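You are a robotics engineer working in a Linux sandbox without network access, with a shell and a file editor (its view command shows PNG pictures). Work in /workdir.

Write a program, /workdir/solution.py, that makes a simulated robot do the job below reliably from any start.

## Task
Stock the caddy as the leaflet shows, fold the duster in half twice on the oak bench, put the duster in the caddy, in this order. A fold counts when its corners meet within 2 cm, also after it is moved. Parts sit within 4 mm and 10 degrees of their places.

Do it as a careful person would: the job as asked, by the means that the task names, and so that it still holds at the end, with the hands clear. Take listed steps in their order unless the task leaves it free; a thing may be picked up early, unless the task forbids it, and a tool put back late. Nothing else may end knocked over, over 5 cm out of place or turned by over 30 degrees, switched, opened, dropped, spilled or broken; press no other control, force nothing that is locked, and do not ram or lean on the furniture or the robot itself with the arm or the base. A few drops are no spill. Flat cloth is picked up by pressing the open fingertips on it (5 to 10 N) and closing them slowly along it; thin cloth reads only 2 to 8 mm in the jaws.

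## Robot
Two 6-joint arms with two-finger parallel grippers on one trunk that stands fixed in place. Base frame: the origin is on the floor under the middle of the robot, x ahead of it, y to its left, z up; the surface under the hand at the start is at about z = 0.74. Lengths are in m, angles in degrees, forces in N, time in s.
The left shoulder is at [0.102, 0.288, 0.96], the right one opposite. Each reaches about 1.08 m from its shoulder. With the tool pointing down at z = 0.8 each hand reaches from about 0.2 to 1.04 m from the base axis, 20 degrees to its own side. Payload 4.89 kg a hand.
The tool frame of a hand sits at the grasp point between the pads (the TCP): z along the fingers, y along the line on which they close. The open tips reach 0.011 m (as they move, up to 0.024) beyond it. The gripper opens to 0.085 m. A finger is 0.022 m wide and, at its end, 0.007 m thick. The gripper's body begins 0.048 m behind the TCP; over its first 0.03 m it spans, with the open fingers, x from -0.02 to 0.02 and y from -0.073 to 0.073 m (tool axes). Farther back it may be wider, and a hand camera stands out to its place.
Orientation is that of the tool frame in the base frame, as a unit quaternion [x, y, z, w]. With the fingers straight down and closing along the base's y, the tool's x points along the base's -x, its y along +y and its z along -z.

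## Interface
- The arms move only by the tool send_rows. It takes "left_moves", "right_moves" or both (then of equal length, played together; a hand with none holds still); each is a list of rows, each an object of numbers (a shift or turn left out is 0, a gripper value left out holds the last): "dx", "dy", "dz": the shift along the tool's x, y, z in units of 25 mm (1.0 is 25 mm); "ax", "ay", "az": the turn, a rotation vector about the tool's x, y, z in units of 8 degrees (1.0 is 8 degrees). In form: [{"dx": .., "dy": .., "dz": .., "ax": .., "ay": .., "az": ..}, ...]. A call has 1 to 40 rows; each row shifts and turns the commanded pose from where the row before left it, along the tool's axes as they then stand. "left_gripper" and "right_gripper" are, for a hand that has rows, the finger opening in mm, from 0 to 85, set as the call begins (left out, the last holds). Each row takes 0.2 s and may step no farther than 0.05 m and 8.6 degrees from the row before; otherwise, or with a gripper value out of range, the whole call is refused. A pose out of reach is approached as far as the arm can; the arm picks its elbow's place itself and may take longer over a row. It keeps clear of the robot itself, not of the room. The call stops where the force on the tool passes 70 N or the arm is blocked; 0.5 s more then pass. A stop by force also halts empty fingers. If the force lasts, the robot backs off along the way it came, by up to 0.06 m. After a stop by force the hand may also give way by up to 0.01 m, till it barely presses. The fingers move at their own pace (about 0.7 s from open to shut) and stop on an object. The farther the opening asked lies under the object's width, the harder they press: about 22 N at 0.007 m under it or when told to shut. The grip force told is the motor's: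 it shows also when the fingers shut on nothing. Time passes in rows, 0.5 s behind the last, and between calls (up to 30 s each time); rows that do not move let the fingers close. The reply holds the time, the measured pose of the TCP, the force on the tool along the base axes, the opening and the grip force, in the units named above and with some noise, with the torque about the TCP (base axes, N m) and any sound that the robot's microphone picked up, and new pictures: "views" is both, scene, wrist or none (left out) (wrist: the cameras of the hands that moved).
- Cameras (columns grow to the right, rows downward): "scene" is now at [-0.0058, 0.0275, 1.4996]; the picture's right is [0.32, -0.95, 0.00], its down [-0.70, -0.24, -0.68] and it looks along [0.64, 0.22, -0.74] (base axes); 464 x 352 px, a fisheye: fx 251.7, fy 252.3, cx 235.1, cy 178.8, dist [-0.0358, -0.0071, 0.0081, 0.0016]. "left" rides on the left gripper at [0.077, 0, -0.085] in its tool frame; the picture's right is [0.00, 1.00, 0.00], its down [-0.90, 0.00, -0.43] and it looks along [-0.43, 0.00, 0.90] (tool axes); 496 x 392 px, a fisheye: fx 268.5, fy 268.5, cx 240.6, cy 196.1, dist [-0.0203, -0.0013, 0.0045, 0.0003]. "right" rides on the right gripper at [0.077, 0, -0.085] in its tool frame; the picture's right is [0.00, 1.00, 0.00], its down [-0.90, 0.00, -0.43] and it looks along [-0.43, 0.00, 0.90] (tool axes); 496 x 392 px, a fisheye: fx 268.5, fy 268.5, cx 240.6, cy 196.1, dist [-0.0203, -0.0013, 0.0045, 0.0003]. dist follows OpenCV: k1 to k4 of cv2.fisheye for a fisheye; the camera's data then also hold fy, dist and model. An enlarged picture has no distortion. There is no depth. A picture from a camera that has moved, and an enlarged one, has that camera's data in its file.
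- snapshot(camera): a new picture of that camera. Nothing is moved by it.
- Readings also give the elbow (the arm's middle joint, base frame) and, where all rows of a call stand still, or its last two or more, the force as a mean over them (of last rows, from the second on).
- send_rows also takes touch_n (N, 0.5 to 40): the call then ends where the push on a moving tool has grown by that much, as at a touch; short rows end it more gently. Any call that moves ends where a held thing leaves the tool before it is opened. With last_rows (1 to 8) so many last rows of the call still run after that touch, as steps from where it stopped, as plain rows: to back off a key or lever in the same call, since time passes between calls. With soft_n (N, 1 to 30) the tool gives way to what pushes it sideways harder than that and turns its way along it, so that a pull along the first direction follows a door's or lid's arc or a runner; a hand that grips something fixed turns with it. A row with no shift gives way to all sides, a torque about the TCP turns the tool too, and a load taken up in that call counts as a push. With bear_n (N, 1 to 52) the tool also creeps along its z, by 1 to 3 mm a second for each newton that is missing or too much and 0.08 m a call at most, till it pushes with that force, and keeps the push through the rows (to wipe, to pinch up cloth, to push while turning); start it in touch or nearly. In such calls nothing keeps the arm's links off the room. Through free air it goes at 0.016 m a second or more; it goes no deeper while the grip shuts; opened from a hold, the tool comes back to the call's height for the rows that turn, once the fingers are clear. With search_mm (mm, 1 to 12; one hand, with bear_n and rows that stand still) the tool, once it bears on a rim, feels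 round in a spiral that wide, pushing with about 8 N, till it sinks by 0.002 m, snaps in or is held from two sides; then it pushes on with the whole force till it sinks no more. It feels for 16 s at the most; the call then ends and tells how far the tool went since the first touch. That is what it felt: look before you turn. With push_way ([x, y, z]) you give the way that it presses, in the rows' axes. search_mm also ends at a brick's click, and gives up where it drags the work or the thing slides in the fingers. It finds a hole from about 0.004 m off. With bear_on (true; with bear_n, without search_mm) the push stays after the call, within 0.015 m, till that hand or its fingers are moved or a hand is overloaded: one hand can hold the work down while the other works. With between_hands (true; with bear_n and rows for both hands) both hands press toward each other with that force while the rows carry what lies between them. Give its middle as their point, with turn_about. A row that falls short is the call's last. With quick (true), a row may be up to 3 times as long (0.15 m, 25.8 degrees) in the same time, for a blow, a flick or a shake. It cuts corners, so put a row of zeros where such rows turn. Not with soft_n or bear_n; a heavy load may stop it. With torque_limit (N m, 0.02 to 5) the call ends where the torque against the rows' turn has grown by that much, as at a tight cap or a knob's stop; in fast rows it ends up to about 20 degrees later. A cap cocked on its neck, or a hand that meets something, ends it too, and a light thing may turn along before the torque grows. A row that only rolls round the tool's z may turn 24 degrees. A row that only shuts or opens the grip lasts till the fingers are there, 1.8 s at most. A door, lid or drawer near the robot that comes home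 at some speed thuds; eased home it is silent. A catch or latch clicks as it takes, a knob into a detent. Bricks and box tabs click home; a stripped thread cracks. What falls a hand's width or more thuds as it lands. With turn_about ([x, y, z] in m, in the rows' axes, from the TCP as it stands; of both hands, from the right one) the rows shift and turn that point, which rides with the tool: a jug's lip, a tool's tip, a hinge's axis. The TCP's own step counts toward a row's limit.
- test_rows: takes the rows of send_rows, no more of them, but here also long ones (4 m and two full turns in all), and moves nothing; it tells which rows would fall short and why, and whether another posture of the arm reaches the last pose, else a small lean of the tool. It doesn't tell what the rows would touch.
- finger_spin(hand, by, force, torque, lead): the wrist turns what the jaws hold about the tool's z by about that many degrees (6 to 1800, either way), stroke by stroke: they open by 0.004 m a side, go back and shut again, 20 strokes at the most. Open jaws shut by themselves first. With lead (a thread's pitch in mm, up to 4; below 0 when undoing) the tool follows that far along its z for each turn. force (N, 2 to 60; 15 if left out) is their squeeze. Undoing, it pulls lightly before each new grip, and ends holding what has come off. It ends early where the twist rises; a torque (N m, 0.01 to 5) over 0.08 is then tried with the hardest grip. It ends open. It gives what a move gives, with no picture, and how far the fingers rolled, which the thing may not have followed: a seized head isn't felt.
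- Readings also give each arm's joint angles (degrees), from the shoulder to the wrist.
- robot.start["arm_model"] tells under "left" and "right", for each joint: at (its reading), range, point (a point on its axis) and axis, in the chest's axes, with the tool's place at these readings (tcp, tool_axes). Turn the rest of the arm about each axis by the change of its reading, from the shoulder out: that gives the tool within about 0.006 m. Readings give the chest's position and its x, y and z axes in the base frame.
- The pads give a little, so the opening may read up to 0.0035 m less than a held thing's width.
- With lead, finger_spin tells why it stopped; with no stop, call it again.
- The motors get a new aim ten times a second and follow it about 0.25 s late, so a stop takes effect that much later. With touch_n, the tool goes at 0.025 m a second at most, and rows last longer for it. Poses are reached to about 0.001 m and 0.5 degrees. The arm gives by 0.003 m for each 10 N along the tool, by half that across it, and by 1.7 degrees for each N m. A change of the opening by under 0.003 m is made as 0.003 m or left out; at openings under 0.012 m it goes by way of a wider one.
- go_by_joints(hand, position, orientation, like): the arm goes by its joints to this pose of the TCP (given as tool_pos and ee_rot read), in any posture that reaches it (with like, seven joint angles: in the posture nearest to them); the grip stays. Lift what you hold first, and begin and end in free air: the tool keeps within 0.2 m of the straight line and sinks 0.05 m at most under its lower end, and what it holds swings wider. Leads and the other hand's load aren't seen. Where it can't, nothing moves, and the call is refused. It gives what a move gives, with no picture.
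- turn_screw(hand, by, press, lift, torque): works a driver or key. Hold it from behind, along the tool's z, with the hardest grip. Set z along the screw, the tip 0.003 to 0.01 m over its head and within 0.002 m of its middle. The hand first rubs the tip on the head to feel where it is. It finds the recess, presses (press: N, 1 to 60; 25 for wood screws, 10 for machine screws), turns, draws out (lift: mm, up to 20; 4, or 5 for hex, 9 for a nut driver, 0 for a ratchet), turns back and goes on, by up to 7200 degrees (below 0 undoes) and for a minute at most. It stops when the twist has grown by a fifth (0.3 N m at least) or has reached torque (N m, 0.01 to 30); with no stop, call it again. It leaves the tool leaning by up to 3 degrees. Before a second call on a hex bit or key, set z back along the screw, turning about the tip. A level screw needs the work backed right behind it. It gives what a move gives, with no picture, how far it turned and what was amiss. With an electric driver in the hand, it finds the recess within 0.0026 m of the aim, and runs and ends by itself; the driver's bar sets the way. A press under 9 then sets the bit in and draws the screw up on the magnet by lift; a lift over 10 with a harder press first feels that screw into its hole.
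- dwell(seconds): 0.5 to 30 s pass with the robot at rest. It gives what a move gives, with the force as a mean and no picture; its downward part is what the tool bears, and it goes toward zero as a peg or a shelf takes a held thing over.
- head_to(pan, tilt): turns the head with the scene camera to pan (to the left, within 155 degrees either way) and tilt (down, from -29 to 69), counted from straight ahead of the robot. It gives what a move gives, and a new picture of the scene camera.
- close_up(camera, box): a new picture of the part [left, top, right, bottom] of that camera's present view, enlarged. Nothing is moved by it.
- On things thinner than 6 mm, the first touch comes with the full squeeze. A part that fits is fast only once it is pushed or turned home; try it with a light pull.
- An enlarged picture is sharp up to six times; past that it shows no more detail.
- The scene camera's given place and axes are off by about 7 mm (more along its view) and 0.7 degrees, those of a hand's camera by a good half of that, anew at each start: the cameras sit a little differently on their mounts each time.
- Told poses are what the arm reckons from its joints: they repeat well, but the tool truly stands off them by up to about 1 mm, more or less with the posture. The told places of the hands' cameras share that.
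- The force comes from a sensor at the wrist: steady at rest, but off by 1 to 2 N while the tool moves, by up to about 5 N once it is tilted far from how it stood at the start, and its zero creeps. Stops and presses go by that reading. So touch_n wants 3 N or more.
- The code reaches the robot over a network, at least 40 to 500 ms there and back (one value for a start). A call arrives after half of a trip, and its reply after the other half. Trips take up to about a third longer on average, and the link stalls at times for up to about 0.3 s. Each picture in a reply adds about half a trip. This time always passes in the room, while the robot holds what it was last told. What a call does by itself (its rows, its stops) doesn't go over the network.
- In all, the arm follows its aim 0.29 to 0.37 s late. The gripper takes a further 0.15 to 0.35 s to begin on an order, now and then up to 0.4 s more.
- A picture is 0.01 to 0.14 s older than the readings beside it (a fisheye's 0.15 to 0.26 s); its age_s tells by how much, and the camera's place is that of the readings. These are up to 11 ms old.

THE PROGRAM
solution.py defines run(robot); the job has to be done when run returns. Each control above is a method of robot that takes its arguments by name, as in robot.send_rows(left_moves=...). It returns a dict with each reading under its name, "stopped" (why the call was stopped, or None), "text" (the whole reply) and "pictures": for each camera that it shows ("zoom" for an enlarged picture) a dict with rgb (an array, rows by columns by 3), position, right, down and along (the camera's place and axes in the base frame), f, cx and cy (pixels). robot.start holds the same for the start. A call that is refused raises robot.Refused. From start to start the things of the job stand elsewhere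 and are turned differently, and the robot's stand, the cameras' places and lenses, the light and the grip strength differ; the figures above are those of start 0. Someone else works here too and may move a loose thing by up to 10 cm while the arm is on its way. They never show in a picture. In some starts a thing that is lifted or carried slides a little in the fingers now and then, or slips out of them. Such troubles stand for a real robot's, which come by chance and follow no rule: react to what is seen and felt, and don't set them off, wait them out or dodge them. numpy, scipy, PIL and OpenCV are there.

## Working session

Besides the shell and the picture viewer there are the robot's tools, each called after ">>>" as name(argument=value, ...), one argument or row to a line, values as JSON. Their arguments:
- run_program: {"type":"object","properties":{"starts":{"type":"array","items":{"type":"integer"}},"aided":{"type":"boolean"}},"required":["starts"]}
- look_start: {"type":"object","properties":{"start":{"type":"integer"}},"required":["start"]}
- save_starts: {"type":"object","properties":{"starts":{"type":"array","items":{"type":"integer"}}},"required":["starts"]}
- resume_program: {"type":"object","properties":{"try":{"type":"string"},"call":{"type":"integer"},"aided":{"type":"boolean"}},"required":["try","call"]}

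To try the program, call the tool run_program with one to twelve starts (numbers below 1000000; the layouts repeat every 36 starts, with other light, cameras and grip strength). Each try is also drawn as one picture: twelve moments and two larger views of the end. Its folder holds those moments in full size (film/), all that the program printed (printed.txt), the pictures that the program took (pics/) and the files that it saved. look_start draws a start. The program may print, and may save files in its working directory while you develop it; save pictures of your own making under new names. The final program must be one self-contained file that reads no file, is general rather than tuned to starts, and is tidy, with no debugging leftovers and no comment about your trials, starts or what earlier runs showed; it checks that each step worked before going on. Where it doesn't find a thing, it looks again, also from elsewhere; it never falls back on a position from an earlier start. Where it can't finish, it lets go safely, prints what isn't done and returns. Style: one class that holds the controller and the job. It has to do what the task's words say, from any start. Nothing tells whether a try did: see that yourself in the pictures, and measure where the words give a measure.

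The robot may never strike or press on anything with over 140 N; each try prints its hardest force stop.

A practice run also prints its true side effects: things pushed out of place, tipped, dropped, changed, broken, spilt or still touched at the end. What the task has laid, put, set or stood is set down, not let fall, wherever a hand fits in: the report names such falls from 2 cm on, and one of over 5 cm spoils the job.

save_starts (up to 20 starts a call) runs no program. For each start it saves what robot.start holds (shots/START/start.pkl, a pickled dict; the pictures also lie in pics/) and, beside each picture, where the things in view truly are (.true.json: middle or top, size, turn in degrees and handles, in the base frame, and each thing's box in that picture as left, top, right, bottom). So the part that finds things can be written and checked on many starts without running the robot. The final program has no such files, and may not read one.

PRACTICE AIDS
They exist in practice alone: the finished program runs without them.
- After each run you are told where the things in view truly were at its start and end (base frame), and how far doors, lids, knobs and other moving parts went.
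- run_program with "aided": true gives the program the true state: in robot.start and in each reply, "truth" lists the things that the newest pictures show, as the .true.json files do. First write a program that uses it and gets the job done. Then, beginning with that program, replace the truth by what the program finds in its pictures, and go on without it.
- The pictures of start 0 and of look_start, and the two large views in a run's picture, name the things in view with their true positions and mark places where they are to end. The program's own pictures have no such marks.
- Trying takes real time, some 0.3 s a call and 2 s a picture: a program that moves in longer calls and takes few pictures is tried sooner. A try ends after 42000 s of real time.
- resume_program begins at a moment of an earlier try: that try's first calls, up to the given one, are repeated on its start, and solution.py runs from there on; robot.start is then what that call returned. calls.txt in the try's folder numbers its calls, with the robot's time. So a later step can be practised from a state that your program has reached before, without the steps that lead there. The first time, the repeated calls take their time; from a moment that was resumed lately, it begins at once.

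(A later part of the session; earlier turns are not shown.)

```bash
cd /workdir && cat src/a_head.py src/c_motion.py src/f_job.py src/y_dbg.py src/z4.py src/z5.py src/z9.py
```

```text
"""Stock the caddy, fold the duster twice on the bench and lay it in the caddy's well.

A pose is [x, y, z, yaw, lean_x, lean_y]: the TCP in the base frame (m), the turn of the
downward tool about the vertical, and how far its wrist leans toward +x and +y (degrees).
"""
from itertools import product
from types import SimpleNamespace

import cv2
import numpy as np
from scipy.ndimage import gaussian_filter1d, grey_closing, map_coordinates, maximum_filter1d
from scipy.optimize import least_squares, minimize
from scipy.spatial.transform import Rotation

HANDS = ("left", "right")
OTHER = {"left": "right", "right": "left"}
SIDE = {"left": 1, "right": -1}
BASE_AXIS = {"left": np.array([0.06, 0.42]), "right": np.array([0.06, -0.42])}
TOOL_DOWN = Rotation.from_quat([0, 1, 0, 0])
CAMERA_PLACE = np.array([0.077, 0.0, -0.085])
CAMERA_AXES = np.array([[0, 1, 0], [-0.903, 0, -0.4297], [-0.4297, 0, 0.903]]).T

BENCH_Z = 0.74
TIP = 0.0255            # from the TCP to the shut fingertips
TRAVEL_Z = 0.90         # the fingertips clear everything that stands on the bench
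DUSTER = 0.315          # side of the duster
PACKET = (0.16, 0.16)   # size of the duster when it is folded twice
OVERHANG = 0.025        # of an edge of the duster that is to be taken by its faces
GRIP_INSET = 0.014      # from the side hems to the middle of the fingers that hold such an edge
SPLAY = 7               # outward lean of two hands that work side by side
PITCH = -36             # of hands that reach under an overhang
EMPTY = 0.0012          # jaws that read less than this hold nothing
ONE_LAYER = 0.0025      # and less than this, a nip of a single layer


class Trouble(Exception):
    """A step that cannot be finished."""


class Mishap(Exception):
    """Something has gone wrong with the duster, so that it has to be spread out anew."""


def unit(v):
    return np.asarray(v, float) / (np.linalg.norm(v) + 1e-12)


def heading(v):
    return np.degrees(np.arctan2(v[1], v[0]))


def direction(angle):
    return np.array([np.cos(np.radians(angle)), np.sin(np.radians(angle))])


def wrap(angle, middle=0.0, span=360.0):
    return (angle - middle + span / 2) % span - span / 2 + middle


def at(xy, z):
    return np.array([xy[0], xy[1], z], float)


def pose(place, yaw=0.0, lean=(0.0, 0.0)):
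    return np.array([*place, yaw, *lean], float)


def shifted(q, xy=(0.0, 0.0), dz=0.0):
    return q + [xy[0], xy[1], dz, 0, 0, 0]


def rotation(q):
    lean = Rotation.from_rotvec([-q[5], q[4], 0], degrees=True)
    return lean * Rotation.from_euler("z", q[3], degrees=True) * TOOL_DOWN


def attitude(turn, yaw):
    """Yaw and leans of a tool that is turned so, with the yaw nearest to the given one."""
    up = turn.apply([0, 0, -1])
    lean = unit(up[:2]) * np.degrees(np.arccos(np.clip(up[2], -1, 1)))
    upright = Rotation.from_rotvec([lean[1], -lean[0], 0], degrees=True) * turn
    return wrap(heading(upright.apply([-1, 0, 0])), yaw), lean


def retreat(opening):
    """How far the fingertips have drawn back at an opening (mm)."""
    return np.interp(opening, [30, 45, 65, 85], [0, 0.001, 0.005, 0.0135])


def project(view, points):
    """Pixels of base-frame points."""
    p = (np.asarray(points, float) - view.place) @ view.axes
    if view.dist is None:
        return p[..., :2] / p[..., 2:] * view.focus + view.centre
    r = np.hypot(p[..., 0], p[..., 1]) + 1e-12
    t = np.arctan2(r, p[..., 2])
    bent = t * np.polyval([*view.dist[::-1], 1], t * t)
    return p[..., :2] * (bent / r)[..., None] * view.focus + view.centre


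def plan_view(view, centre, half, z, grain=0.001):
    """The picture laid onto a level plane, and the xy of each of its pixels."""
    ahead, across = (np.arange(h - grain / 2, -h, -grain) for h in half)
    grid = np.stack(np.broadcast_arrays(centre[0] + ahead[:, None], centre[1] + across, z), -1)
    pixels = project(view, grid).astype(np.float32)
    return cv2.remap(view.rgb, pixels[..., 0], pixels[..., 1], cv2.INTER_LINEAR), grid[..., :2]


def hues(rgb, blur=1.0):
    """Log ratios red/green and green/blue, and the log brightness."""
    level = np.log(cv2.GaussianBlur(rgb.astype(np.float32), (0, 0), blur) + 8)
    return level[..., 0] - level[..., 1], level[..., 1] - level[..., 2], level.mean(-1)


def is_duster(rgb):
    red, yellow, _ = hues(rgb)
    return (yellow > 0.56) & (red > 0.03) & (red < 0.4)


def is_board(rgb):
    red, yellow, _ = hues(rgb, 2)
    return (red < 0) & (yellow - red > 0.2)


def largest_outline(mask, grid, step=0.002):
    """Counter-clockwise outline of the largest patch, evenly spaced, and its area."""
    mask = cv2.morphologyEx(mask.astype(np.uint8), cv2.MORPH_CLOSE, np.ones((3, 3)))
    patches = cv2.findContours(mask, cv2.RETR_EXTERNAL, cv2.CHAIN_APPROX_NONE)[0]
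    patch = max(patches, key=cv2.contourArea, default=())
    if len(patch) < 20:
        return None, 0.0
    ring = grid[patch[:, 0, 1], patch[:, 0, 0]]
    area = np.sum(ring[:, 0] * np.roll(ring[:, 1], -1) - ring[:, 1] * np.roll(ring[:, 0], -1)) / 2
    ring = np.vstack([ring, ring[:1]])[::1 if area > 0 else -1]
    along = np.r_[0, np.cumsum(np.hypot(*np.diff(ring, axis=0).T))]
    stops = np.arange(0, along[-1], step)
    return np.c_[np.interp(stops, along, ring[:, 0]), np.interp(stops, along, ring[:, 1])], abs(area)


def fit_quad(outline):
    """Four straight edges through an outline; corners near-left, near-right, far-right, far-left."""
    turn = wrap(cv2.minAreaRect(np.float32(outline * 1000))[2], 0, 90)
    lines = []
    for normal in (direction(turn + a) for a in (180, 270, 0, 90)):
        tangent = np.array([-normal[1], normal[0]])
        u, v = outline @ tangent, outline @ normal
        edge = (np.abs(u - (u.max() + u.min()) / 2) < 0.38 * np.ptp(u)) & (v > (v.max() + v.min()) / 2)
        slope, offset = np.polyfit(u[edge], v[edge], 1)
        lines.append(np.r_[normal - slope * tangent, offset] / np.hypot(1, slope))
    lines = np.array(lines)
    corners = np.array([np.linalg.solve(lines[[i - 1, i], :2], lines[[i - 1, i], 2]) for i in range(4)])
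    return SimpleNamespace(
        outline=outline,
        corners=corners,
        edges=np.hypot(*(np.roll(corners, -1, 0) - corners).T),
        stray=np.abs((outline @ lines[:, :2].T - lines[:, 2]).max(1)).max(),
        gaps=np.array([np.hypot(*(outline - c).T).min() for c in corners]))


def corner_of(outline, signs):
    """The corner of a squarely lying outline that points along signs of x and y, from the edges beside it."""
    points = outline * signs
    beside = np.abs(points[points.sum(1).argmax()] - points - 0.015) < 0.01
    return np.array([points[beside[:, 1], 0].max(), points[beside[:, 0], 1].max()]) * signs


def outline_tips(outline):
    """Convex bends of an outline, each rated by how much it looks like a corner of the cloth."""
    ring = gaussian_filter1d(outline, 1, axis=0, mode="wrap")
    back, ahead = np.roll(ring, 12, 0) - ring, np.roll(ring, -12, 0) - ring
    bend = (heading(back.T) - heading(ahead.T)) % 360
    tips = []
    for i in np.nonzero((-bend == maximum_filter1d(-bend, 21, mode="wrap")) & (bend < 160))[0]:
        arms, waviness = [], 0.0
        for way in (-1, 1):
            arm = ring[(i + way * np.arange(3, 26)) % len(ring)]
            _, spread, axes = np.linalg.svd(arm - arm.mean(0))
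            arms.append(axes[0] * np.sign(axes[0] @ (arm[-1] - arm[0])))
            waviness += spread[1] / np.sqrt(len(arm))
        angle = np.degrees(np.arccos(np.clip(arms[0] @ arms[1], -1, 1)))
        inward = unit(ring[(i + np.arange(-15, 16)) % len(ring)].mean(0) - ring[i])
        merit = -max(0, angle - 100) / 25 - max(0, 80 - angle) / 80 - min(waviness, 0.006) / 0.004
        tips.append(SimpleNamespace(index=i, place=ring[i], inward=inward, bend=bend[i], merit=merit))
    return tips


def outside(polygon, point):
    """Distance of a point from a polygon, negative inside."""
    return -cv2.pointPolygonTest(np.float32(polygon * 1000), tuple(map(float, point * 1000)), True) / 1000


class Job:
    """The controller of the two arms and their cameras, and the job that it does."""

    def __init__(self, robot):
        self.robot = robot
        self.state = robot.start
        self.lens = {hand: robot.start["pictures"][hand] for hand in HANDS}
        self.mount = {hand: np.zeros(6) for hand in HANDS}
        self.dice = np.random.default_rng(0)
        self.edge = 0.35        # x of the bench's front edge, once it is seen
        self.work = None        # middle of the free stretch of bench between caddy and board
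        self.caddy = None
        self.board = None
        self.heap = None
        self.span = None        # between the two hands that hold an end of the duster
        self.seen = {}

    # ---------------------------------------------------------------- moving

    def call(self, control, **arguments):
        reply = getattr(self.robot, control)(**arguments)
        if "left_tool_pos" in reply:
            self.state = reply
        return reply

    def place(self, hand):
        return np.array(self.state[hand + "_tool_pos"], float)

    def turn(self, hand):
        return Rotation.from_quat(self.state[hand + "_ee_rot"])

    def opening(self, hand):
        return self.state[hand + "_grip_width"]

    def pose(self, hand):
        """The hand's pose, with the yaw counted as far as the wrist has really turned."""
        joints = self.state[hand + "_joint angles"]
        return pose(self.place(hand), *attitude(self.turn(hand), (joints[6] - joints[0]) * SIDE[hand]))

    def raised(self, hand, z=TRAVEL_Z):
        now = self.pose(hand)
        return pose(at(now, z), now[3], now[4:] * (now[2] > z - 0.03)) if now[2] < z else now

    def easy_yaw(self, hand, place, yaw, span=180.0):
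        """Of the equivalent yaws, the one nearest the middle of the wrist's range."""
        return wrap(yaw, heading(place[:2] - BASE_AXIS[hand]) + 12 * SIDE[hand], span)

    def rows(self, legs, step, swing):
        """Rows that lead through legs, a list of {hand: pose}."""
        aim = {hand: self.pose(hand) for hand in legs[0]}
        rows = {hand: [] for hand in aim}
        for leg in legs:
            ways = {hand: leg[hand] - aim[hand] for hand in aim}
            count = max(max(np.linalg.norm(way[:3]) / step, (abs(way[3]) + np.hypot(*way[4:])) / swing)
                        for way in ways.values())
            count = max(1, int(np.ceil(count - 1e-6)))
            for hand, way in ways.items():
                for _ in range(count):
                    back = rotation(aim[hand]).inv()
                    aim[hand] = aim[hand] + way / count
                    shift = back.apply(way[:3] / count) / 0.025
                    twist = (back * rotation(aim[hand])).as_rotvec(degrees=True) / 8
                    rows[hand].append(dict(zip(("dx", "dy", "dz", "ax", "ay", "az"), map(float, [*shift, *twist]))))
        return rows

    def follow(self, legs, step=0.045, swing=8.4, grip=None, rest=0, **options):
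        """Move the hands through legs; tells whether they got there."""
        rows = {hand: part + [{"dx": 0.0}] * rest for hand, part in self.rows(legs, step, swing).items()}
        for first in range(0, len(rows[next(iter(rows))]), 40):
            moves = {hand + "_moves": part[first:first + 40] for hand, part in rows.items()}
            if grip is not None:
                moves.update({hand + "_gripper": float(grip) for hand in rows})
            if self.call("send_rows", **moves, **options)["stopped"]:
                return False
        return all(np.linalg.norm(self.place(hand) - q[:3]) < 0.006 for hand, q in legs[-1].items())

    def move(self, hand, *poses, **options):
        return self.follow([{hand: q} for q in poses], **options)

    def wait(self, hands, rows=2, **options):
        return self.follow([{hand: self.pose(hand) for hand in hands}], rest=rows - 1, **options)

    def reachable(self, legs):
        rows = self.rows(legs, 0.2, 45)
        try:
            reply = self.call("test_rows", **{hand + "_moves": part for hand, part in rows.items()})
        except self.robot.Refused:
            return False
        return "hand would fall short" not in reply["text"]

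    def route(self, hand, goal, height=TRAVEL_Z):
        """Poses that lead up, across and down to a goal, and keep back from the leaflet on the way."""
        start, end = self.raised(hand, height), shifted(goal, dz=max(0.0, height - goal[2]))
        far = self.edge + 0.29 if abs(end[1] - start[1]) > 0.15 else np.inf
        return [start, *[shifted(q, (far - q[0], 0)) for q in (start, end) if q[0] > far], end, goal]

    def park(self, *hands, grip=None):
        """Take hands up and out to their own sides."""
        for hand in hands:
            goal = pose([0.42, 0.55 * SIDE[hand], BENCH_Z + 0.28])
            if np.linalg.norm(self.place(hand) - goal[:3]) > 0.02:
                self.move(hand, *self.route(hand, goal), grip=grip)
            if np.linalg.norm(self.place(hand) - goal[:3]) > 0.08:
                self.untangle(hand, goal)

    def untangle(self, hand, goal):
        """Bring an arm that straight moves leave stuck back to the posture that it began in."""
        try:
            self.call("go_by_joints", hand=hand, position=goal[:3].tolist(), orientation=rotation(goal).as_quat().tolist(),
                      like=list(self.robot.start[hand + "_joint angles"]))
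        except self.robot.Refused:
            raise Trouble(f"the {hand} arm is stuck") from None

    # ---------------------------------------------------------------- seeing

    def view(self, hand, picture):
        """A picture with its camera, put right by what is known of the camera's mount."""
        return remounted(SimpleNamespace(
            rgb=picture["rgb"], dist=picture.get("dist"), place=np.array(picture["position"]),
            axes=Rotation.from_matrix(np.c_[picture["right"], picture["down"], picture["along"]]).as_matrix(),
            focus=np.array([picture["f"], picture.get("fy", picture["f"])]),
            centre=np.array([picture["cx"], picture["cy"]])), self.mount[hand])

    def enlarge(self, hand, target, half):
        """An enlarged picture from a hand's camera that takes in a box about the target."""
        turn = self.turn(hand)
        right, down, along = (turn.as_matrix() @ CAMERA_AXES).T
        whole = self.view(hand, dict(self.lens[hand], position=self.place(hand) + turn.apply(CAMERA_PLACE),
                                     right=right, down=down, along=along))
        pixels = project(whole, target + (np.indices((3, 3, 3)).reshape(3, -1).T - 1) * half)
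        size = np.array(whole.rgb.shape[1::-1])
        low = np.clip(pixels.min(0), 0, size - 40)
        high = np.clip(pixels.max(0), low + 40, size)
        reply = self.call("close_up", camera=hand, box=[int(v) for v in (*low, *high)])
        view = self.view(hand, reply["pictures"]["zoom"])
        view.scale = view.focus[0] / ((target - view.place) @ view.axes[:, 2])
        return view

    def look(self, hand, target, half, distance, slant=(0, 0), yaw=0.0, grip=0):
        """Bring the hand's camera that far over the target, slanting toward +x and +y, and take a picture."""
        goal = pose(target, yaw, slant + 8.5 * direction(yaw))
        goal[:3] -= rotation(goal).apply(CAMERA_PLACE + distance * unit([-0.15, 0, 1]))
        self.park(OTHER[hand])
        self.move(hand, *self.route(hand, goal), grip=grip, rest=2)
        return self.enlarge(hand, target, half)

    def nearer_hand(self, place):
        return min(HANDS, key=lambda hand: np.linalg.norm(place[:2] - BASE_AXIS[hand]))

    # ---------------------------------------------------------------- the job

    def lay_down_duster(self):
        """Put the duster back on the bench from wherever the hands have it, and clear the hands."""
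        self.wait(HANDS, 3)
        keeper = next(iter(self.holding()), None)
        for hand in HANDS:
            if hand != keeper:
                self.wait([hand], 3, grip=max(30, self.opening(hand) * 1000 - 1))
                self.move(hand, shifted(self.pose(hand), (-0.015, 0.03 * SIDE[hand]), 0.04), step=0.02)
                self.park(hand)
        if keeper:
            self.trail_out(keeper)

    def fold_and_stow(self):
        for _ in range(4):
            try:
                return self.stow(self.second_fold(self.first_fold(self.spread_out())))
            except Mishap as mishap:
                print(f"Folding anew: {mishap}.")
                self.lay_down_duster()
        raise Trouble("the duster could not be folded and put away")

import pickle, time, builtins, traceback
from PIL import Image
np.set_printoptions(precision=4,suppress=True,linewidth=200)
_log=open('log.txt','w')
def print(*a,**k): builtins.print(*a,file=_log,flush=True)
TN={'brush':'stubby brush'}
def mm(v): return np.round(np.array(v)*1000,1).tolist()
_locate=locate_part
def locate_part(views,part):
    s=Dbg.me; t0=time.time(); f=_locate(views,part); t=s.P.get(TN.get(part.name,part.name)); o=f'  LOC {part.name} '
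    if f is not None:
        c=f.foot+f.axis*part.heights[-1]/2; o+=f'c {mm(c)} tilt {np.degrees(np.arccos(f.axis[2])):.0f} hd {heading(f.axis):.0f} q {np.round(f.quality,2)} tot {f.total:.0f}'
        if t: o+=f" ERR {mm(c-t['centre'])} truetilt {t['tilt']}"
    print(o,f'{time.time()-t0:.1f}s'); return f
class Dbg(Job):
    n=0; k=0; truth=None; tag='it'; t0=time.time(); P={}; nv=0
    def __init__(s,robot):
        Job.__init__(s,robot); Dbg.me=s; s.take(robot.start)
    def take(s,r):
        if r.get('truth') is not None:
            s.truth=r['truth']
            for t in s.truth:
                if 'top' in t: continue
                old=s.P.get(t['name'])
                if old and 'centre' in t and np.linalg.norm(np.subtract(old['centre'],t['centre']))>0.003: print('   truth:',t['name'],t['centre'],'tilt',t.get('tilt'),'yaw',t.get('yaw'),'c',s.n)
                s.P[t['name']]=t
    def debug(s,*a):
        if a[0]=='INHAND':
            _,hold,seat,best,steady,area=a; h=hold.hand; t=s.P.get(TN.get(s.cur.name,s.cur.name)); o=''
            if t: o='truemid-exp '+str(mm(s.turn(h).inv().apply(np.array(t['centre'])-s.place(h))-hold.foot-hold.axis*s.cur.heights[-1]/2))+f" tilt {t['tilt']}"
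            print('INHAND',s.cur.name[:5],'ang',round(hold.angle),'d',mm(seat['foot']-hold.foot),round(seat['angle']-hold.angle),f'best {best/area:.2f} gain {(best-steady)/area:.2f}',o,'w',s.nv)
        elif a[0]=='FAR':
            C=s.corners(); print('FAR',mm(a[1]),None if C is None else mm((C-s.work)[np.argsort(C[:,2])[:2]]))
        elif a[0]=='SHEET': s.quad('SHEET',a[1])
        elif a[0]=='JAWS':
            for h in HANDS[:1]:
                v=s.call('close_up',camera=h,box=[160,160,320,290])['pictures']['zoom']; s.k+=1; Image.fromarray(v['rgb']).save(f's{s.k:02d}_{a[0]}{h}.png')
            print(a[0],np.round(1000*(s.corners()-s.place('right'))).astype(int).tolist(),'open',mm([s.opening(h) for h in HANDS]))
        elif a[0] in('HANG','LAID'):
            v=s.call('close_up',camera='right',box=[60,40,430,390])['pictures']['zoom']; s.k+=1; Image.fromarray(v['rgb']).save(f's{s.k:02d}_{a[0]}.png'); C=s.corners(); D=np.linalg.norm(C[:,None]-C,axis=-1)*1000
            print(a[0],np.round(1000*(C-s.place('right'))).astype(int).tolist(),'D',np.round([D[0,1],D[1,2],D[2,3],D[3,0],D[0,2],D[1,3]]).astype(int).tolist(),'c',s.n)
        else: print(*a)
    cap=2500; wide=50; low=True
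    def quad(s,tag,q):
        C=s.corners(); o=f"{tag} edges {mm(q.edges)} stray {mm(q.stray)} gaps {mm(q.gaps)} rel {mm(q.corners-s.work[:2])}"
        if C is not None:
            D=np.linalg.norm(C[:,None]-C,axis=-1)*1000
            o+=f"\n     TRUE {mm(C-s.work)} d01,12,23,30,02,13 {np.round([D[0,1],D[1,2],D[2,3],D[3,0],D[0,2],D[1,3]]).astype(int).tolist()}"
        print(o,s.stamp())
    def survey(s,*a,**k):
        r=Job.survey(s,*a,**k); t=s.P.get('duster'); print('SURVEY area %.4f'%r[1],t and t.get('open'),s.stamp()); return r
    def measure(s,*a):
        q=Job.measure(s,*a); s.quad('MEASURE '+traceback.extract_stack()[-2].name,q); return q
    def pinch(s,grips,*a,**k):
        r=Job.pinch(s,grips,*a,**k); C=s.corners()
        print('PINCH',{h:(mm(sp-s.work[:2]),round(y),round(s.opening(h)*1000,1),None if C is None else round(1000*np.hypot(*(C[:,:2]-sp).T).min())) for h,(sp,y,*_) in grips.items()},r,s.stamp()); return r
    def has_slid(s,hold,part):
        s.cur=part; s.hold0=SimpleNamespace(**vars(hold)); return Job.has_slid(s,hold,part)
    def call(s,control,**a):
        if s.state['time_s']>s.cap: raise KeyError('time cap')
        r=Job.call(s,control,**a); s.n+=1; s.take(r)
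        if r.get('stopped') and 'as much as was asked' not in r['stopped']: print('STOP c',s.n,r['stopped'][:160])
        if control=='test_rows' and 'every row' not in r['text']: print('TEST',r['text'][:130].replace('\n',' '))
        if 'search_mm' in a: print('SEARCH',r['text'][-260:].replace('\n',' '),list(r)[-6:])
        if 'sound' in r and r['sound']: print('SOUND c',s.n,r['sound'])
        return r
    def corners(s):
        t=s.P.get('duster'); return None if t is None else np.array(t['own_corners'])
    def follow(s,legs,**k):
        ok=Job.follow(s,legs,**k)
        if not ok and not k.get('bear_n') and not (k.get('touch_n') and s.state['stopped']): print('SHORT c',s.n,{h:mm(s.place(h)-q[:3]) for h,q in legs[-1].items()},[l[:230] for l in s.state['text'].split('\n') if 'short' in l or 'reach' in l or ' arm' in l][:2])
        return ok
    def enlarge(s,hand,target,half):
        s.v=v=Job.enlarge(s,hand,target,half); s.nv+=1
        d=dict(vars(v),rgb=cv2.imencode('.png',v.rgb)[1])
        pickle.dump(dict(view=d,truth=dict(s.P),fresh=[t['name'] for t in s.truth or []],by=[f.name for f in traceback.extract_stack()[-5:-1]],hand=hand,target=target,half=half,call=s.n,hold=getattr(s,'hold0',None),part=getattr(s,'cur',PARTS[0]).hole,caddy=s.caddy,work=s.work,board=s.board,edge=s.edge,mount=s.mount,pose=s.pose(hand)),open(f'w{s.nv:03d}.pkl','wb'))
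        return v
    def stamp(s): return f"t {s.state['time_s']:.0f} real {time.time()-s.t0:.0f} c {s.n} w {s.nv}"
    def tr(s,name,key='centre'): return s.P.get(name,{}).get(key)
    def calibrate(s,hand):
        r=Job.calibrate(s,hand); m=s.mount[hand]; print('CAL',hand,r,mm(m[:3]),np.round(np.degrees(m[3:]),2),'caddy',s.caddy,s.tr('caddy'),s.stamp()); return r
    def find_caddy(s,*a,**k):
        r=Job.find_caddy(s,*a,**k); print('CADDY',s.caddy,s.tr('caddy'),s.stamp()); return r
    def map_bench(s):
        Job.map_bench(s); print('MAP edge-caddy',round(s.edge-s.caddy[0],4),'work',s.work,'board',None if s.board is None else s.board.mean(0),s.tr('cleaning job board'),s.stamp())
    def scan(s,hand,centre,half,parts):
        print('SCAN',hand,centre,half,s.stamp()); return Job.scan(s,hand,centre,half,parts)
    def pick(s,part,fit,check):
        r=Job.pick(s,part,fit,check); print('PICK',part.name,r and (r.hand,round(r.angle),s.opening(r.hand),s.pose(r.hand).round(3)),s.stamp()); return r
    def release(s,hand,part):
        print('RELEASE',hand,s.pose(hand).round(4),s.state[hand+'_wrist_force'],s.opening(hand),s.stamp()); Job.release(s,hand,part)
    def insert(s,hold,part):
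        r=Job.insert(s,hold,part); print('INSERT',part.name,r,s.stamp()); return r

def run(robot):
    s=Dbg(robot); s.cap=1000
    try:
        s.take_bearings()
        try: s.stock(); print('STOCKED',s.stamp())
        except Trouble as e: print('TROUBLE',e)
        s.cap=s.state['time_s']+600
        s.find_caddy(); s.map_bench(); s.fold_and_stow(); print('DONE',s.stamp()); print('missing',[p.name for p in s.missing_parts()]); s.park(*HANDS)
    except (Trouble,KeyError) as e: print('TROUBLE',e)
    except Exception: print(traceback.format_exc())
def run(robot):
    s=resumed(robot); s.cap=s.state['time_s']+500
    try:
        s.stow(s.second_fold(s.first_fold(s.spread_out()))); print('DONE',s.stamp())
    except Exception: print(traceback.format_exc()[-400:])
def run(robot):
    s=Dbg(robot); s.cap=800
    try:
        s.take_bearings(); s.fold_and_stow(); print('DONE',s.stamp()); s.park(*HANDS)
    except (Trouble,KeyError) as e: print('TROUBLE',e)
    except Exception: print(traceback.format_exc())
```

```bash
cd /workdir && cat src/d_1bearings.py src/d_2stock.py
```

```text
    # ---------------------------------------------------------------- taking one's bearings

    def find_caddy(self, grip=0):
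        """Look where the caddy was, and then elsewhere; gives the view that shows it."""
        places = [((0.58, -0.25), 0.26, 0.58), ((0.55, 0.0), 0.26, 0.58), ((0.5, -0.45), 0.26, 0.58)]
        if self.caddy is not None:
            places.insert(0, (self.caddy[:2], 0.16, 0.42))
        for centre, half, distance in places:
            view = self.look("right", at(centre, CADDY_Z), (half, half * 1.2, 0.02), distance, (-20, 0), grip=grip)
            frame, score = match_caddy(view, np.array(centre), (half + 0.12, half + 0.16))
            if score > 0.37:
                self.caddy = frame
                return view
        raise Trouble("the caddy is not to be seen")

    def calibrate(self, hand):
        """Find how the hand's camera sits on its mount, from several views of the empty holes."""
        self.mount[hand] = np.zeros(6)
        toward = heading(placed(self.caddy, HOLES[1]) - BASE_AXIS[hand])
        slant = -direction(toward) * (12 if hand == "right" else 33)
        guess, sights = np.r_[np.zeros(6), self.caddy], []
        doubt = np.array([0.004, 0.004, 0.007, 0.007, 0.007, 0.007, 0.02, 0.02, 5])

        def misfit(p):
            holes = placed(p[6:], HOLES)
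            off = [(project(remounted(view, p[:6]), at(holes[i], HOLE_Z)) - pixel) / view.scale
                   for view, i, pixel in sights]
            return np.r_[np.ravel(off) / 0.0002, (p - np.r_[np.zeros(6), self.caddy]) / doubt]

        for distance, yaw in ((0.4, 0), (0.22, 0), (0.29, 65), (0.29, -85)):
            row = at(placed(guess[6:], HOLES.mean(0)), HOLE_Z)
            view = self.look(hand, row, (0.04, 0.115, 0), distance, slant, yaw)
            better = remounted(view, guess[:6])
            for i, hole in enumerate(placed(guess[6:], HOLES)):
                found = fit_hole(better, hole, HOLE_RADII[i])
                if found is not None:
                    sights.append((view, i, project(better, at(found, HOLE_Z))))
            fit = least_squares(misfit, guess, x_scale=doubt, loss="soft_l1", f_scale=2)
            guess = fit.x
        if len(sights) < 11 or np.std(fit.fun[:-9]) > 3:
            return False
        self.mount[hand], self.caddy = guess[:6], guess[6:]
        return True

    def map_bench(self):
        """Find the bench's front edge, the board, the duster and the free stretch in between."""
        centre = self.caddy[:2] + [-0.02, 0.4]
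        views = [self.look("left", at(centre, BENCH_Z), (0.22, 0.34, 0), 0.56, slant) for slant in ((-16, 0), (0, 0))]
        self.edge = front_edge(views, centre - [0.16, 0.06])
        picture, grid = plan_view(views[1], centre, (0.26, 0.4), BENCH_Z + 0.009, 0.002)
        self.heap = largest_outline(is_duster(picture), grid)[0]
        board, area = largest_outline(is_board(picture), grid)
        self.board = cv2.boxPoints(cv2.minAreaRect(np.float32(board * 1000))) / 1000 if area > 0.01 else None
        right = rectangle(self.caddy, CADDY)[:, 1].max()
        left = right + 0.46 if self.board is None else self.board[:, 1].min()
        self.work = np.array([self.edge + 0.168, (left + right) / 2, BENCH_Z])

    def take_bearings(self):
        for hand in ("right", "left"):
            for attempt in range(3):
                if self.caddy is None or attempt:
                    self.find_caddy()
                if self.calibrate(hand):
                    break
        self.map_bench()

    # ---------------------------------------------------------------- stocking the caddy

    def weigh(self, view, parts):
        """Give a view its colour evidence, less what the holes and the other parts account for."""
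        view.evidence = colour_evidence(view, view.scale)
        for hole, radius in zip(placed(self.caddy, HOLES), HOLE_RADII):
            rim = project(view, [at(hole + direction(a) * (radius + 0.005), HOLE_Z) for a in range(0, 360, 30)])
            cv2.fillConvexPoly(view.evidence[COLOURS.index("dark")], np.int32(rim), -0.3)
        for other in PARTS:
            if other not in parts and other.name in self.seen:
                rows, columns, _ = drawing(view, other, self.seen[other.name].foot, self.seen[other.name].axis)
                view.evidence[:, rows, columns] = np.minimum(view.evidence[:, rows, columns], -0.3)
        return view

    def scan(self, hand, centre, half, parts):
        """Look at a patch of the bench from two sides and note where it shows any of the parts."""
        target, distance = at(centre, BENCH_Z + 0.035), max(0.42, 2.3 * half)
        views = [self.weigh(self.look(hand, target, (half, half, 0.02), distance, (-14, slant)), parts)
                 for slant in (20, -20)]
        found = []
        for part in parts:
            fit = locate_part(views, part)
            clear = fit and fit.quality.min() > 0.1 and fit.quality.mean() > 0.3 and fit.total > 30000 * part.width
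            if clear and -0.01 < fit.middle[2] - BENCH_Z < 0.1:
                self.seen[part.name] = fit
                found.append(part.name)
        return found

    def find_part(self, part):
        """Look closely where the part was last, and then over one stretch of the bench after another."""
        stretches = self.work[:2] + np.array([(0.02, 0.28), (0.02, 0), (0.02, -0.3), (0.2, 0.3), (0.2, -0.3)])
        if part.name in self.seen:
            stretches = sorted(stretches, key=lambda centre: np.linalg.norm(centre - self.seen[part.name].middle[:2]))
        for stretch in [None, *stretches, *(np.array(stretches) - [0.08, 0.06])]:
            if stretch is not None:
                self.scan(self.nearer_hand(stretch), stretch, 0.22, [p for p in PARTS if p.name not in self.seen])
            for _ in range(3):
                if part.name in self.seen:
                    centre = self.seen.pop(part.name).middle[:2]
                    found = self.scan(self.hands_for(centre, 0.72)[0], centre, 0.08, [part])
                    if found and np.linalg.norm(self.seen[part.name].middle[:2] - centre) < 0.025:
                        return self.seen[part.name]
            self.seen.pop(part.name, None)
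        raise Trouble(f"the {part.name} is not to be seen")

    def hands_for(self, place, reach=0.86):
        near = [hand for hand in ("right", "left") if np.linalg.norm(place[:2] - BASE_AXIS[hand]) < reach]
        return near or [self.nearer_hand(place)]

    def things(self, part):
        """Balls that fill the caddy's walls, the duster and all the parts but this one."""
        corners = rectangle(self.caddy, CADDY - 0.008)
        tops = [point for i in range(4) for point in np.linspace(corners[i - 1], corners[i], 25)]
        tops += list(placed(self.caddy, [[x, y] for x in (0.076, 0.102) for y in np.linspace(-0.1, 0.1, 17)]))
        things = [[*point, CADDY_Z - 0.006, 0.004] for point in tops]
        for other in PARTS:
            if other is not part and other.name in self.seen:
                things += balls(other, self.seen[other.name].foot, self.seen[other.name].axis)
        if self.heap is not None:
            things += [[*(point + (self.heap.mean(0) - point) * inward), BENCH_Z + z, 0.018]
                       for point in self.heap[::12] for inward, z in ((0.2, 0.008), (0.5, 0.036), (0.8, 0.046))]
        return np.array(things)

    def clearance(self, goal, part):
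        """How far a hand at the goal, opened for the part, stays from the other things."""
        hand, things = np.array(hand_balls(part, 0.008)), self.things(part)
        centres = goal[:3] + rotation(goal).apply(hand[:, :3])
        return (np.linalg.norm(centres[:, None] - things[:, :3], axis=-1) - hand[:, 3:] - things[:, 3]).min()

    @staticmethod
    def held_at(hold, foot, tilt, yaw):
        """The hand's pose that puts a held part's foot there, its top tilted toward the yaw's direction."""
        goal = pose(foot, yaw, (tilt - hold.angle) * direction(yaw))
        goal[:3] -= rotation(goal).apply(hold.foot)
        return goal

    @staticmethod
    def backed(goal, distance):
        return np.r_[goal[:3] - distance * rotation(goal).apply(UP), goal[3:]]

    def roomiest(self, hold, part, foot):
        """The hand's poses for an upright part, best first."""
        middle = self.easy_yaw(hold.hand, foot, 0, 1)
        goals = [self.held_at(hold, foot, 0, middle + turn) for turn in range(-105, 106, 15)]
        return sorted(goals, key=lambda goal: abs(goal[3] - middle) / 30000 - min(self.clearance(goal, part), 0.025))

    def grips(self, part, fit):
        """Ways to take hold of a part, as (hold, pose), best first."""
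        hands = self.hands_for(fit.middle)
        if fit.axis[2] > 0.95:
            for hand in hands:
                hold = make_hold(hand, 0.05, 0.0, 0.0)
                yield from ((hold, goal) for goal in self.roomiest(hold, part, fit.foot)[:2])
            return
        tilt, pointing, height = fit.tilt, heading(fit.axis), part.width / 2
        lift = fit.middle[2] - BENCH_Z - height
        foot = fit.foot - UP * lift * (lift < 0.005)
        for pitch in ([tilt - 40] if 40 < tilt < 97 else []) + [0.0]:
            lean = np.radians(pitch)
            depth = max(0.006, TIP - (height - 0.002 - 0.011 * np.sin(lean)) / np.cos(lean))
            for hand in hands:
                options = []
                for way in (1,) if pitch else (1, -1):
                    hold = make_hold(hand, MIDDLE, depth, way * tilt - pitch)
                    yaw = self.easy_yaw(hand, fit.foot, pointing + 90 - 90 * way, 360)
                    options.append((hold, self.held_at(hold, foot, way * tilt, yaw)))
                options.sort(key=lambda option: abs(option[1][3]) / 30000 - min(self.clearance(option[1], part), 0.02))
                for hold, goal in options:
                    reach = max(goal[0], self.backed(goal, 0.25)[0]) - self.edge
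                    if not pitch or (self.clearance(goal, part) > 0.004 and reach < 0.27):
                        yield hold, goal

    def in_reach(self, hand, goal):
        """Whether the hand gets to a pose and can back away from it."""
        back = self.backed(goal, 0.1)
        return self.reachable([{hand: q} for q in self.route(hand, goal) + [back, pose(at(back, 0.93), back[3])]])

    def holds(self, hand, part):
        return -0.0112 < self.opening(hand) - part.width < 0.005

    def pick(self, part, fit, check):
        """Take the part where it was seen, if it is still there; gives how it is held."""
        for hold, goal in self.grips(part, fit):
            hand = hold.hand
            self.park(OTHER[hand])
            if self.in_reach(hand, goal):
                break
        else:
            raise Trouble(f"the {part.name} is out of reach")
        shifts = [direction(goal[3] + 90) * reach for reach in np.linspace(-0.018, 0.018, 13) * (abs(hold.angle) > 45)]
        aside = max(shifts, key=lambda xy: min(self.clearance(shifted(goal, xy), part), 0) - np.linalg.norm(xy) / 5)
        goal = shifted(goal, aside)
        if not self.move(hand, *self.route(hand, self.backed(goal, 0.07)), grip=part.width * 1000 + 18, rest=1):
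            return None
        if check:
            view = self.weigh(self.enlarge(hand, fit.middle, (0.06, 0.06, 0.03)), [part])
            total, area = agreement(view, part, fit.foot, fit.axis)
            if total < 0.5 * fit.quality.min() * area:
                return None
        self.move(hand, goal, step=0.003, touch_n=4)
        if np.linalg.norm(aside) > 0.008 and self.place(hand)[2] > goal[2] + 0.005:
            # One finger has landed on the part, which lies against a wall: roll it clear.
            self.move(hand, shifted(self.pose(hand), 0.018 * unit(aside)), step=0.002, bear_n=3, rest=6)
        short = (goal[:3] - self.place(hand)) @ rotation(goal).apply(UP)
        if short < 0.012:
            self.wait([hand], 4, grip=part.width * 1000 - 12)
            if self.holds(hand, part):
                hold.foot[2] += short
                return hold
        self.release(hand, part)
        return None

    def release(self, hand, part):
        self.wait([hand], 3, grip=part.width * 1000 + 14)
        self.move(hand, self.backed(self.pose(hand), 0.075), step=0.025)

    def low_way(self, hold, part, goal):
        """Poses that take the held part to a goal close over the bench, round or over what stands in between."""
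        load = np.array(hand_balls(part, 0) + balls(part, hold.foot, hold.axis))
        things, ends = self.things(part), np.array([self.pose(hold.hand), goal])
        ends[:, 4] = [q[4:] @ direction(q[3]) for q in ends]
        near = ends.copy()
        near[:, 0] = np.clip(near[:, 0], self.edge + 0.06, self.edge + 0.27)
        ways = []
        across = unit(np.cross(near[1, :3] - near[0, :3], UP)[:2])
        for share, aside in product((0.1, 0.5, 0.9), np.arange(-0.12, 0.13, 0.04)):
            middle = shifted(near[0] + share * (near[1] - near[0]), across * aside)
            middle[0] = np.clip(middle[0], self.edge + 0.06, self.edge + 0.27)
            stops = [ends[0], near[0], middle, near[1], ends[1]]
            way = [pose(q[:3], q[3], q[4] * direction(q[3])) for a, b in zip(stops, stops[1:])
                   for q in np.linspace(a, b, 1 + int(np.ceil(np.max(np.abs(b - a)[:5] / [0.011, 0.011, 1, 8, 8]))))[1:]]
            way = np.array([self.pose(hold.hand), *way])
            way[:, 2] = maximum_filter1d([lowest_z(q, load, things) for q in way], 3)
            cost = np.sum(way[:, 2] - BENCH_Z - 0.04 + 0.5 * np.maximum(0, self.edge + 0.12 - way[:, 0]))
            ways.append((cost, way))
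        way = min(ways, key=lambda entry: entry[0])[1]
        way[:2, 2] = np.maximum(way[:2, 2], ends[0, 2] + 0.008)
        way[-2:, 2] = np.maximum(way[-2:, 2], goal[2])
        way[:, 2] = grey_closing(way[:, 2], 5)
        return [*way, goal]

    def carry(self, hold, part, goal):
        """Bring the held part to a pose, stretch by stretch; tells whether it got there, held as before."""
        way = self.low_way(hold, part, goal)
        for stretch in np.array_split(way, (len(way) + 2) // 3):
            self.move(hold.hand, *stretch, step=0.016, rest=1)
            if not self.keeps(hold, part) or self.has_slid(hold, part):
                return False
        return True

    def has_slid(self, hold, part):
        """Look whether the part has slid or swung in the jaws, and if so note how it sits now."""
        place, turn = self.place(hold.hand), self.turn(hold.hand)
        middle = place + turn.apply(hold.foot + 0.03 * hold.axis)
        view = self.weigh(self.enlarge(hold.hand, middle, np.full(3, 0.04)), [part])
        seats = []
        for slide, swing in product(np.arange(0, 0.04, 0.004), range(-32, 33, 8)):
            spin = Rotation.from_euler("y", swing, degrees=True)
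            foot, axis = spin.apply(hold.foot + turn.inv().apply(-slide * UP)), spin.apply(hold.axis)
            total, area = agreement(view, part, place + turn.apply(foot), turn.apply(axis))
            same = slide < 0.006 and not swing
            if same or place[2] + turn.apply(foot)[2] > BENCH_Z - 0.005:
                seats.append((total, same, dict(foot=foot, axis=axis, angle=hold.angle + swing)))
        best, _, seat = max(seats, key=lambda entry: entry[0])
        steady = max(total for total, same, _ in seats if same)
        area = agreement(view, part, place + turn.apply(hold.foot), turn.apply(hold.axis))[1]
        self.debug('INHAND', hold, seat, best, steady, area)
        if best < max(steady + 0.14 * area, 0.25 * area):
            return False
        vars(hold).update(seat)
        return True

    def keeps(self, hold, part):
        """Whether the part is still held; if not, it is to be looked for under the hand."""
        if self.state["stopped"]:
            self.wait([hold.hand], 3)
        if self.holds(hold.hand, part):
            return True
        self.note(part, at(self.place(hold.hand), BENCH_Z), UP)
        self.release(hold.hand, part)
        return False

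    def note(self, part, foot, axis):
        self.seen[part.name] = SimpleNamespace(foot=foot, axis=axis, middle=foot + MIDDLE * axis)

    def relay_place(self, part):
        """A free spot on the bench that both hands reach."""
        things = [thing for thing in (self.heap, self.board, rectangle(self.caddy, CADDY)) if thing is not None]
        others = [fit.middle for name, fit in self.seen.items() if name != part.name]

        def merit(spot):
            room = min([outside(thing, spot) for thing in things] + [np.linalg.norm(spot - o[:2]) - 0.045 for o in others])
            reach = max(np.linalg.norm(spot - axis) for axis in BASE_AXIS.values())
            return min(room, 0.065) + 0.4 * min(spot[0] - self.edge, 0.12) - max(0, reach - 0.8) - 0.01 * abs(spot[1] - self.work[1])

        return max((np.array([self.edge + x, self.work[1] + y]) for x in np.arange(0.06, 0.21, 0.01)
                    for y in np.arange(-0.2, 0.21, 0.01)), key=merit)

    def set_down(self, hold, part, attempt):
        """Stand the held part on the relay spot or, if it is held crosswise, lay it there."""
        hand, spot = hold.hand, at(self.relay_place(part), BENCH_Z)
        for _ in range(5):
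            if abs(hold.angle) < 60:
                foot, axis, goals = spot, UP, self.roomiest(hold, part, spot)
            else:
                pointing, way = (-115, 110, -80)[attempt % 3], np.sign(hold.angle)
                axis = at(direction(pointing), 0)
                foot = spot - MIDDLE * axis + UP * part.width / 2
                yaw = self.easy_yaw(hand, foot, pointing + 90 - 90 * way, 360)
                goals = [self.held_at(hold, foot, way * (part.rest - 1), yaw)]
            goal = next((goal for goal in goals if self.in_reach(hand, goal)), goals[0])
            if self.carry(hold, part, shifted(goal, dz=0.018)):
                break
            if not self.keeps(hold, part):
                return
        self.move(hand, shifted(self.pose(hand), dz=goal[2] - 0.025 - self.place(hand)[2]), step=0.003, touch_n=3)
        self.note(part, foot, axis)
        self.release(hand, part)

    def hole_drift(self, hand, number):
        """How far a hole is from where it is expected; where a finger hides it, the next one tells."""
        for expected, radius in list(zip(placed(self.caddy, HOLES), HOLE_RADII))[number:number + 2]:
            hole = fit_hole(self.enlarge(hand, at(expected, HOLE_Z), (0.04, 0.04, 0)), expected, radius)
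            if hole is not None:
                return hole - expected
        return None

    def insert(self, hold, part):
        """Bring the held part up to its hole, look at that, and feel it in; tells whether the hand is rid of it."""
        hand, expected = hold.hand, placed(self.caddy, HOLES[part.hole])
        seats = self.roomiest(hold, part, at(expected, CADDY_Z - HOLE_DEPTH))
        seat = next(seat for seat in seats if 50 < abs(seat[3] - self.caddy[2]) < 100)
        if not self.carry(hold, part, shifted(seat, -0.07 * direction(self.caddy[2]), HOLE_DEPTH + 0.018)):
            return not self.keeps(hold, part)
        drift = self.hole_drift(hand, part.hole)
        self.debug('HOLE', drift)
        if drift is None or np.linalg.norm(drift) > 0.006:
            return False
        seat = shifted(seat, drift)
        if not self.carry(hold, part, shifted(seat, dz=HOLE_DEPTH + 0.016)):
            return not self.keeps(hold, part)
        for search in ({}, {}, {"search_mm": 4}):
            if not self.keeps(hold, part):
                return True
            if search:
                self.wait([hand], 3, bear_n=10, **search)
            else:
                self.move(hand, shifted(seat, dz=-0.004), step=0.003, touch_n=10)
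            self.debug('TOUCH', round(self.place(hand)[2] - seat[2], 4), self.state[hand + '_wrist_force'], seat[3])
            if self.place(hand)[2] < seat[2] + 0.007:
                self.note(part, at(expected + drift, CADDY_Z - HOLE_DEPTH), UP)
                self.release(hand, part)
                return True
        self.move(hand, shifted(self.pose(hand), dz=0.02), step=0.01)
        return not self.keeps(hold, part)

    def missing_parts(self):
        """Look at the caddy; gives the parts that do not stand in their holes."""
        view = self.find_caddy()
        view.evidence = colour_evidence(view, view.scale)
        missing = []
        for part in PARTS:
            hole = placed(self.caddy, HOLES[part.hole])
            visible = SimpleNamespace(**dict(vars(part), heights=np.maximum(part.heights, HOLE_DEPTH)))
            feet = [at(hole + [x, y], CADDY_Z - HOLE_DEPTH) for x in (-0.003, 0, 0.003) for y in (-0.003, 0, 0.003)]
            total, area = max((agreement(view, visible, foot, UP) for foot in feet), key=lambda sums: sums[0])
            self.debug('seated', part.name, round(total / area, 2))
            if total > 0.1 * area:
                self.note(part, feet[4], UP)
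            else:
                missing.append(part)
        return missing

    def stock_part(self, part):
        """Pass the part on, from wherever it is, until the right hand has tried it in its hole."""
        last = None
        for attempt in range(10):
            fit = self.find_part(part)
            moved = last is None or np.linalg.norm(fit.foot - last.foot) > 0.004
            last, hold = fit, self.pick(part, fit, moved)
            if hold is None:
                continue
            ready = hold.hand == "right" and hold.angle == 0
            if ready and self.insert(hold, part):
                return
            self.set_down(hold, part, attempt)
            if ready:
                return
        raise Trouble(f"the {part.name} could not be brought to its hole")

    def stock(self):
        missing = PARTS
        for _ in range(16):
            self.stock_part(missing[0])
            missing = self.missing_parts()
            if not missing:
                return
        raise Trouble("the parts would not stay in their holes")
```

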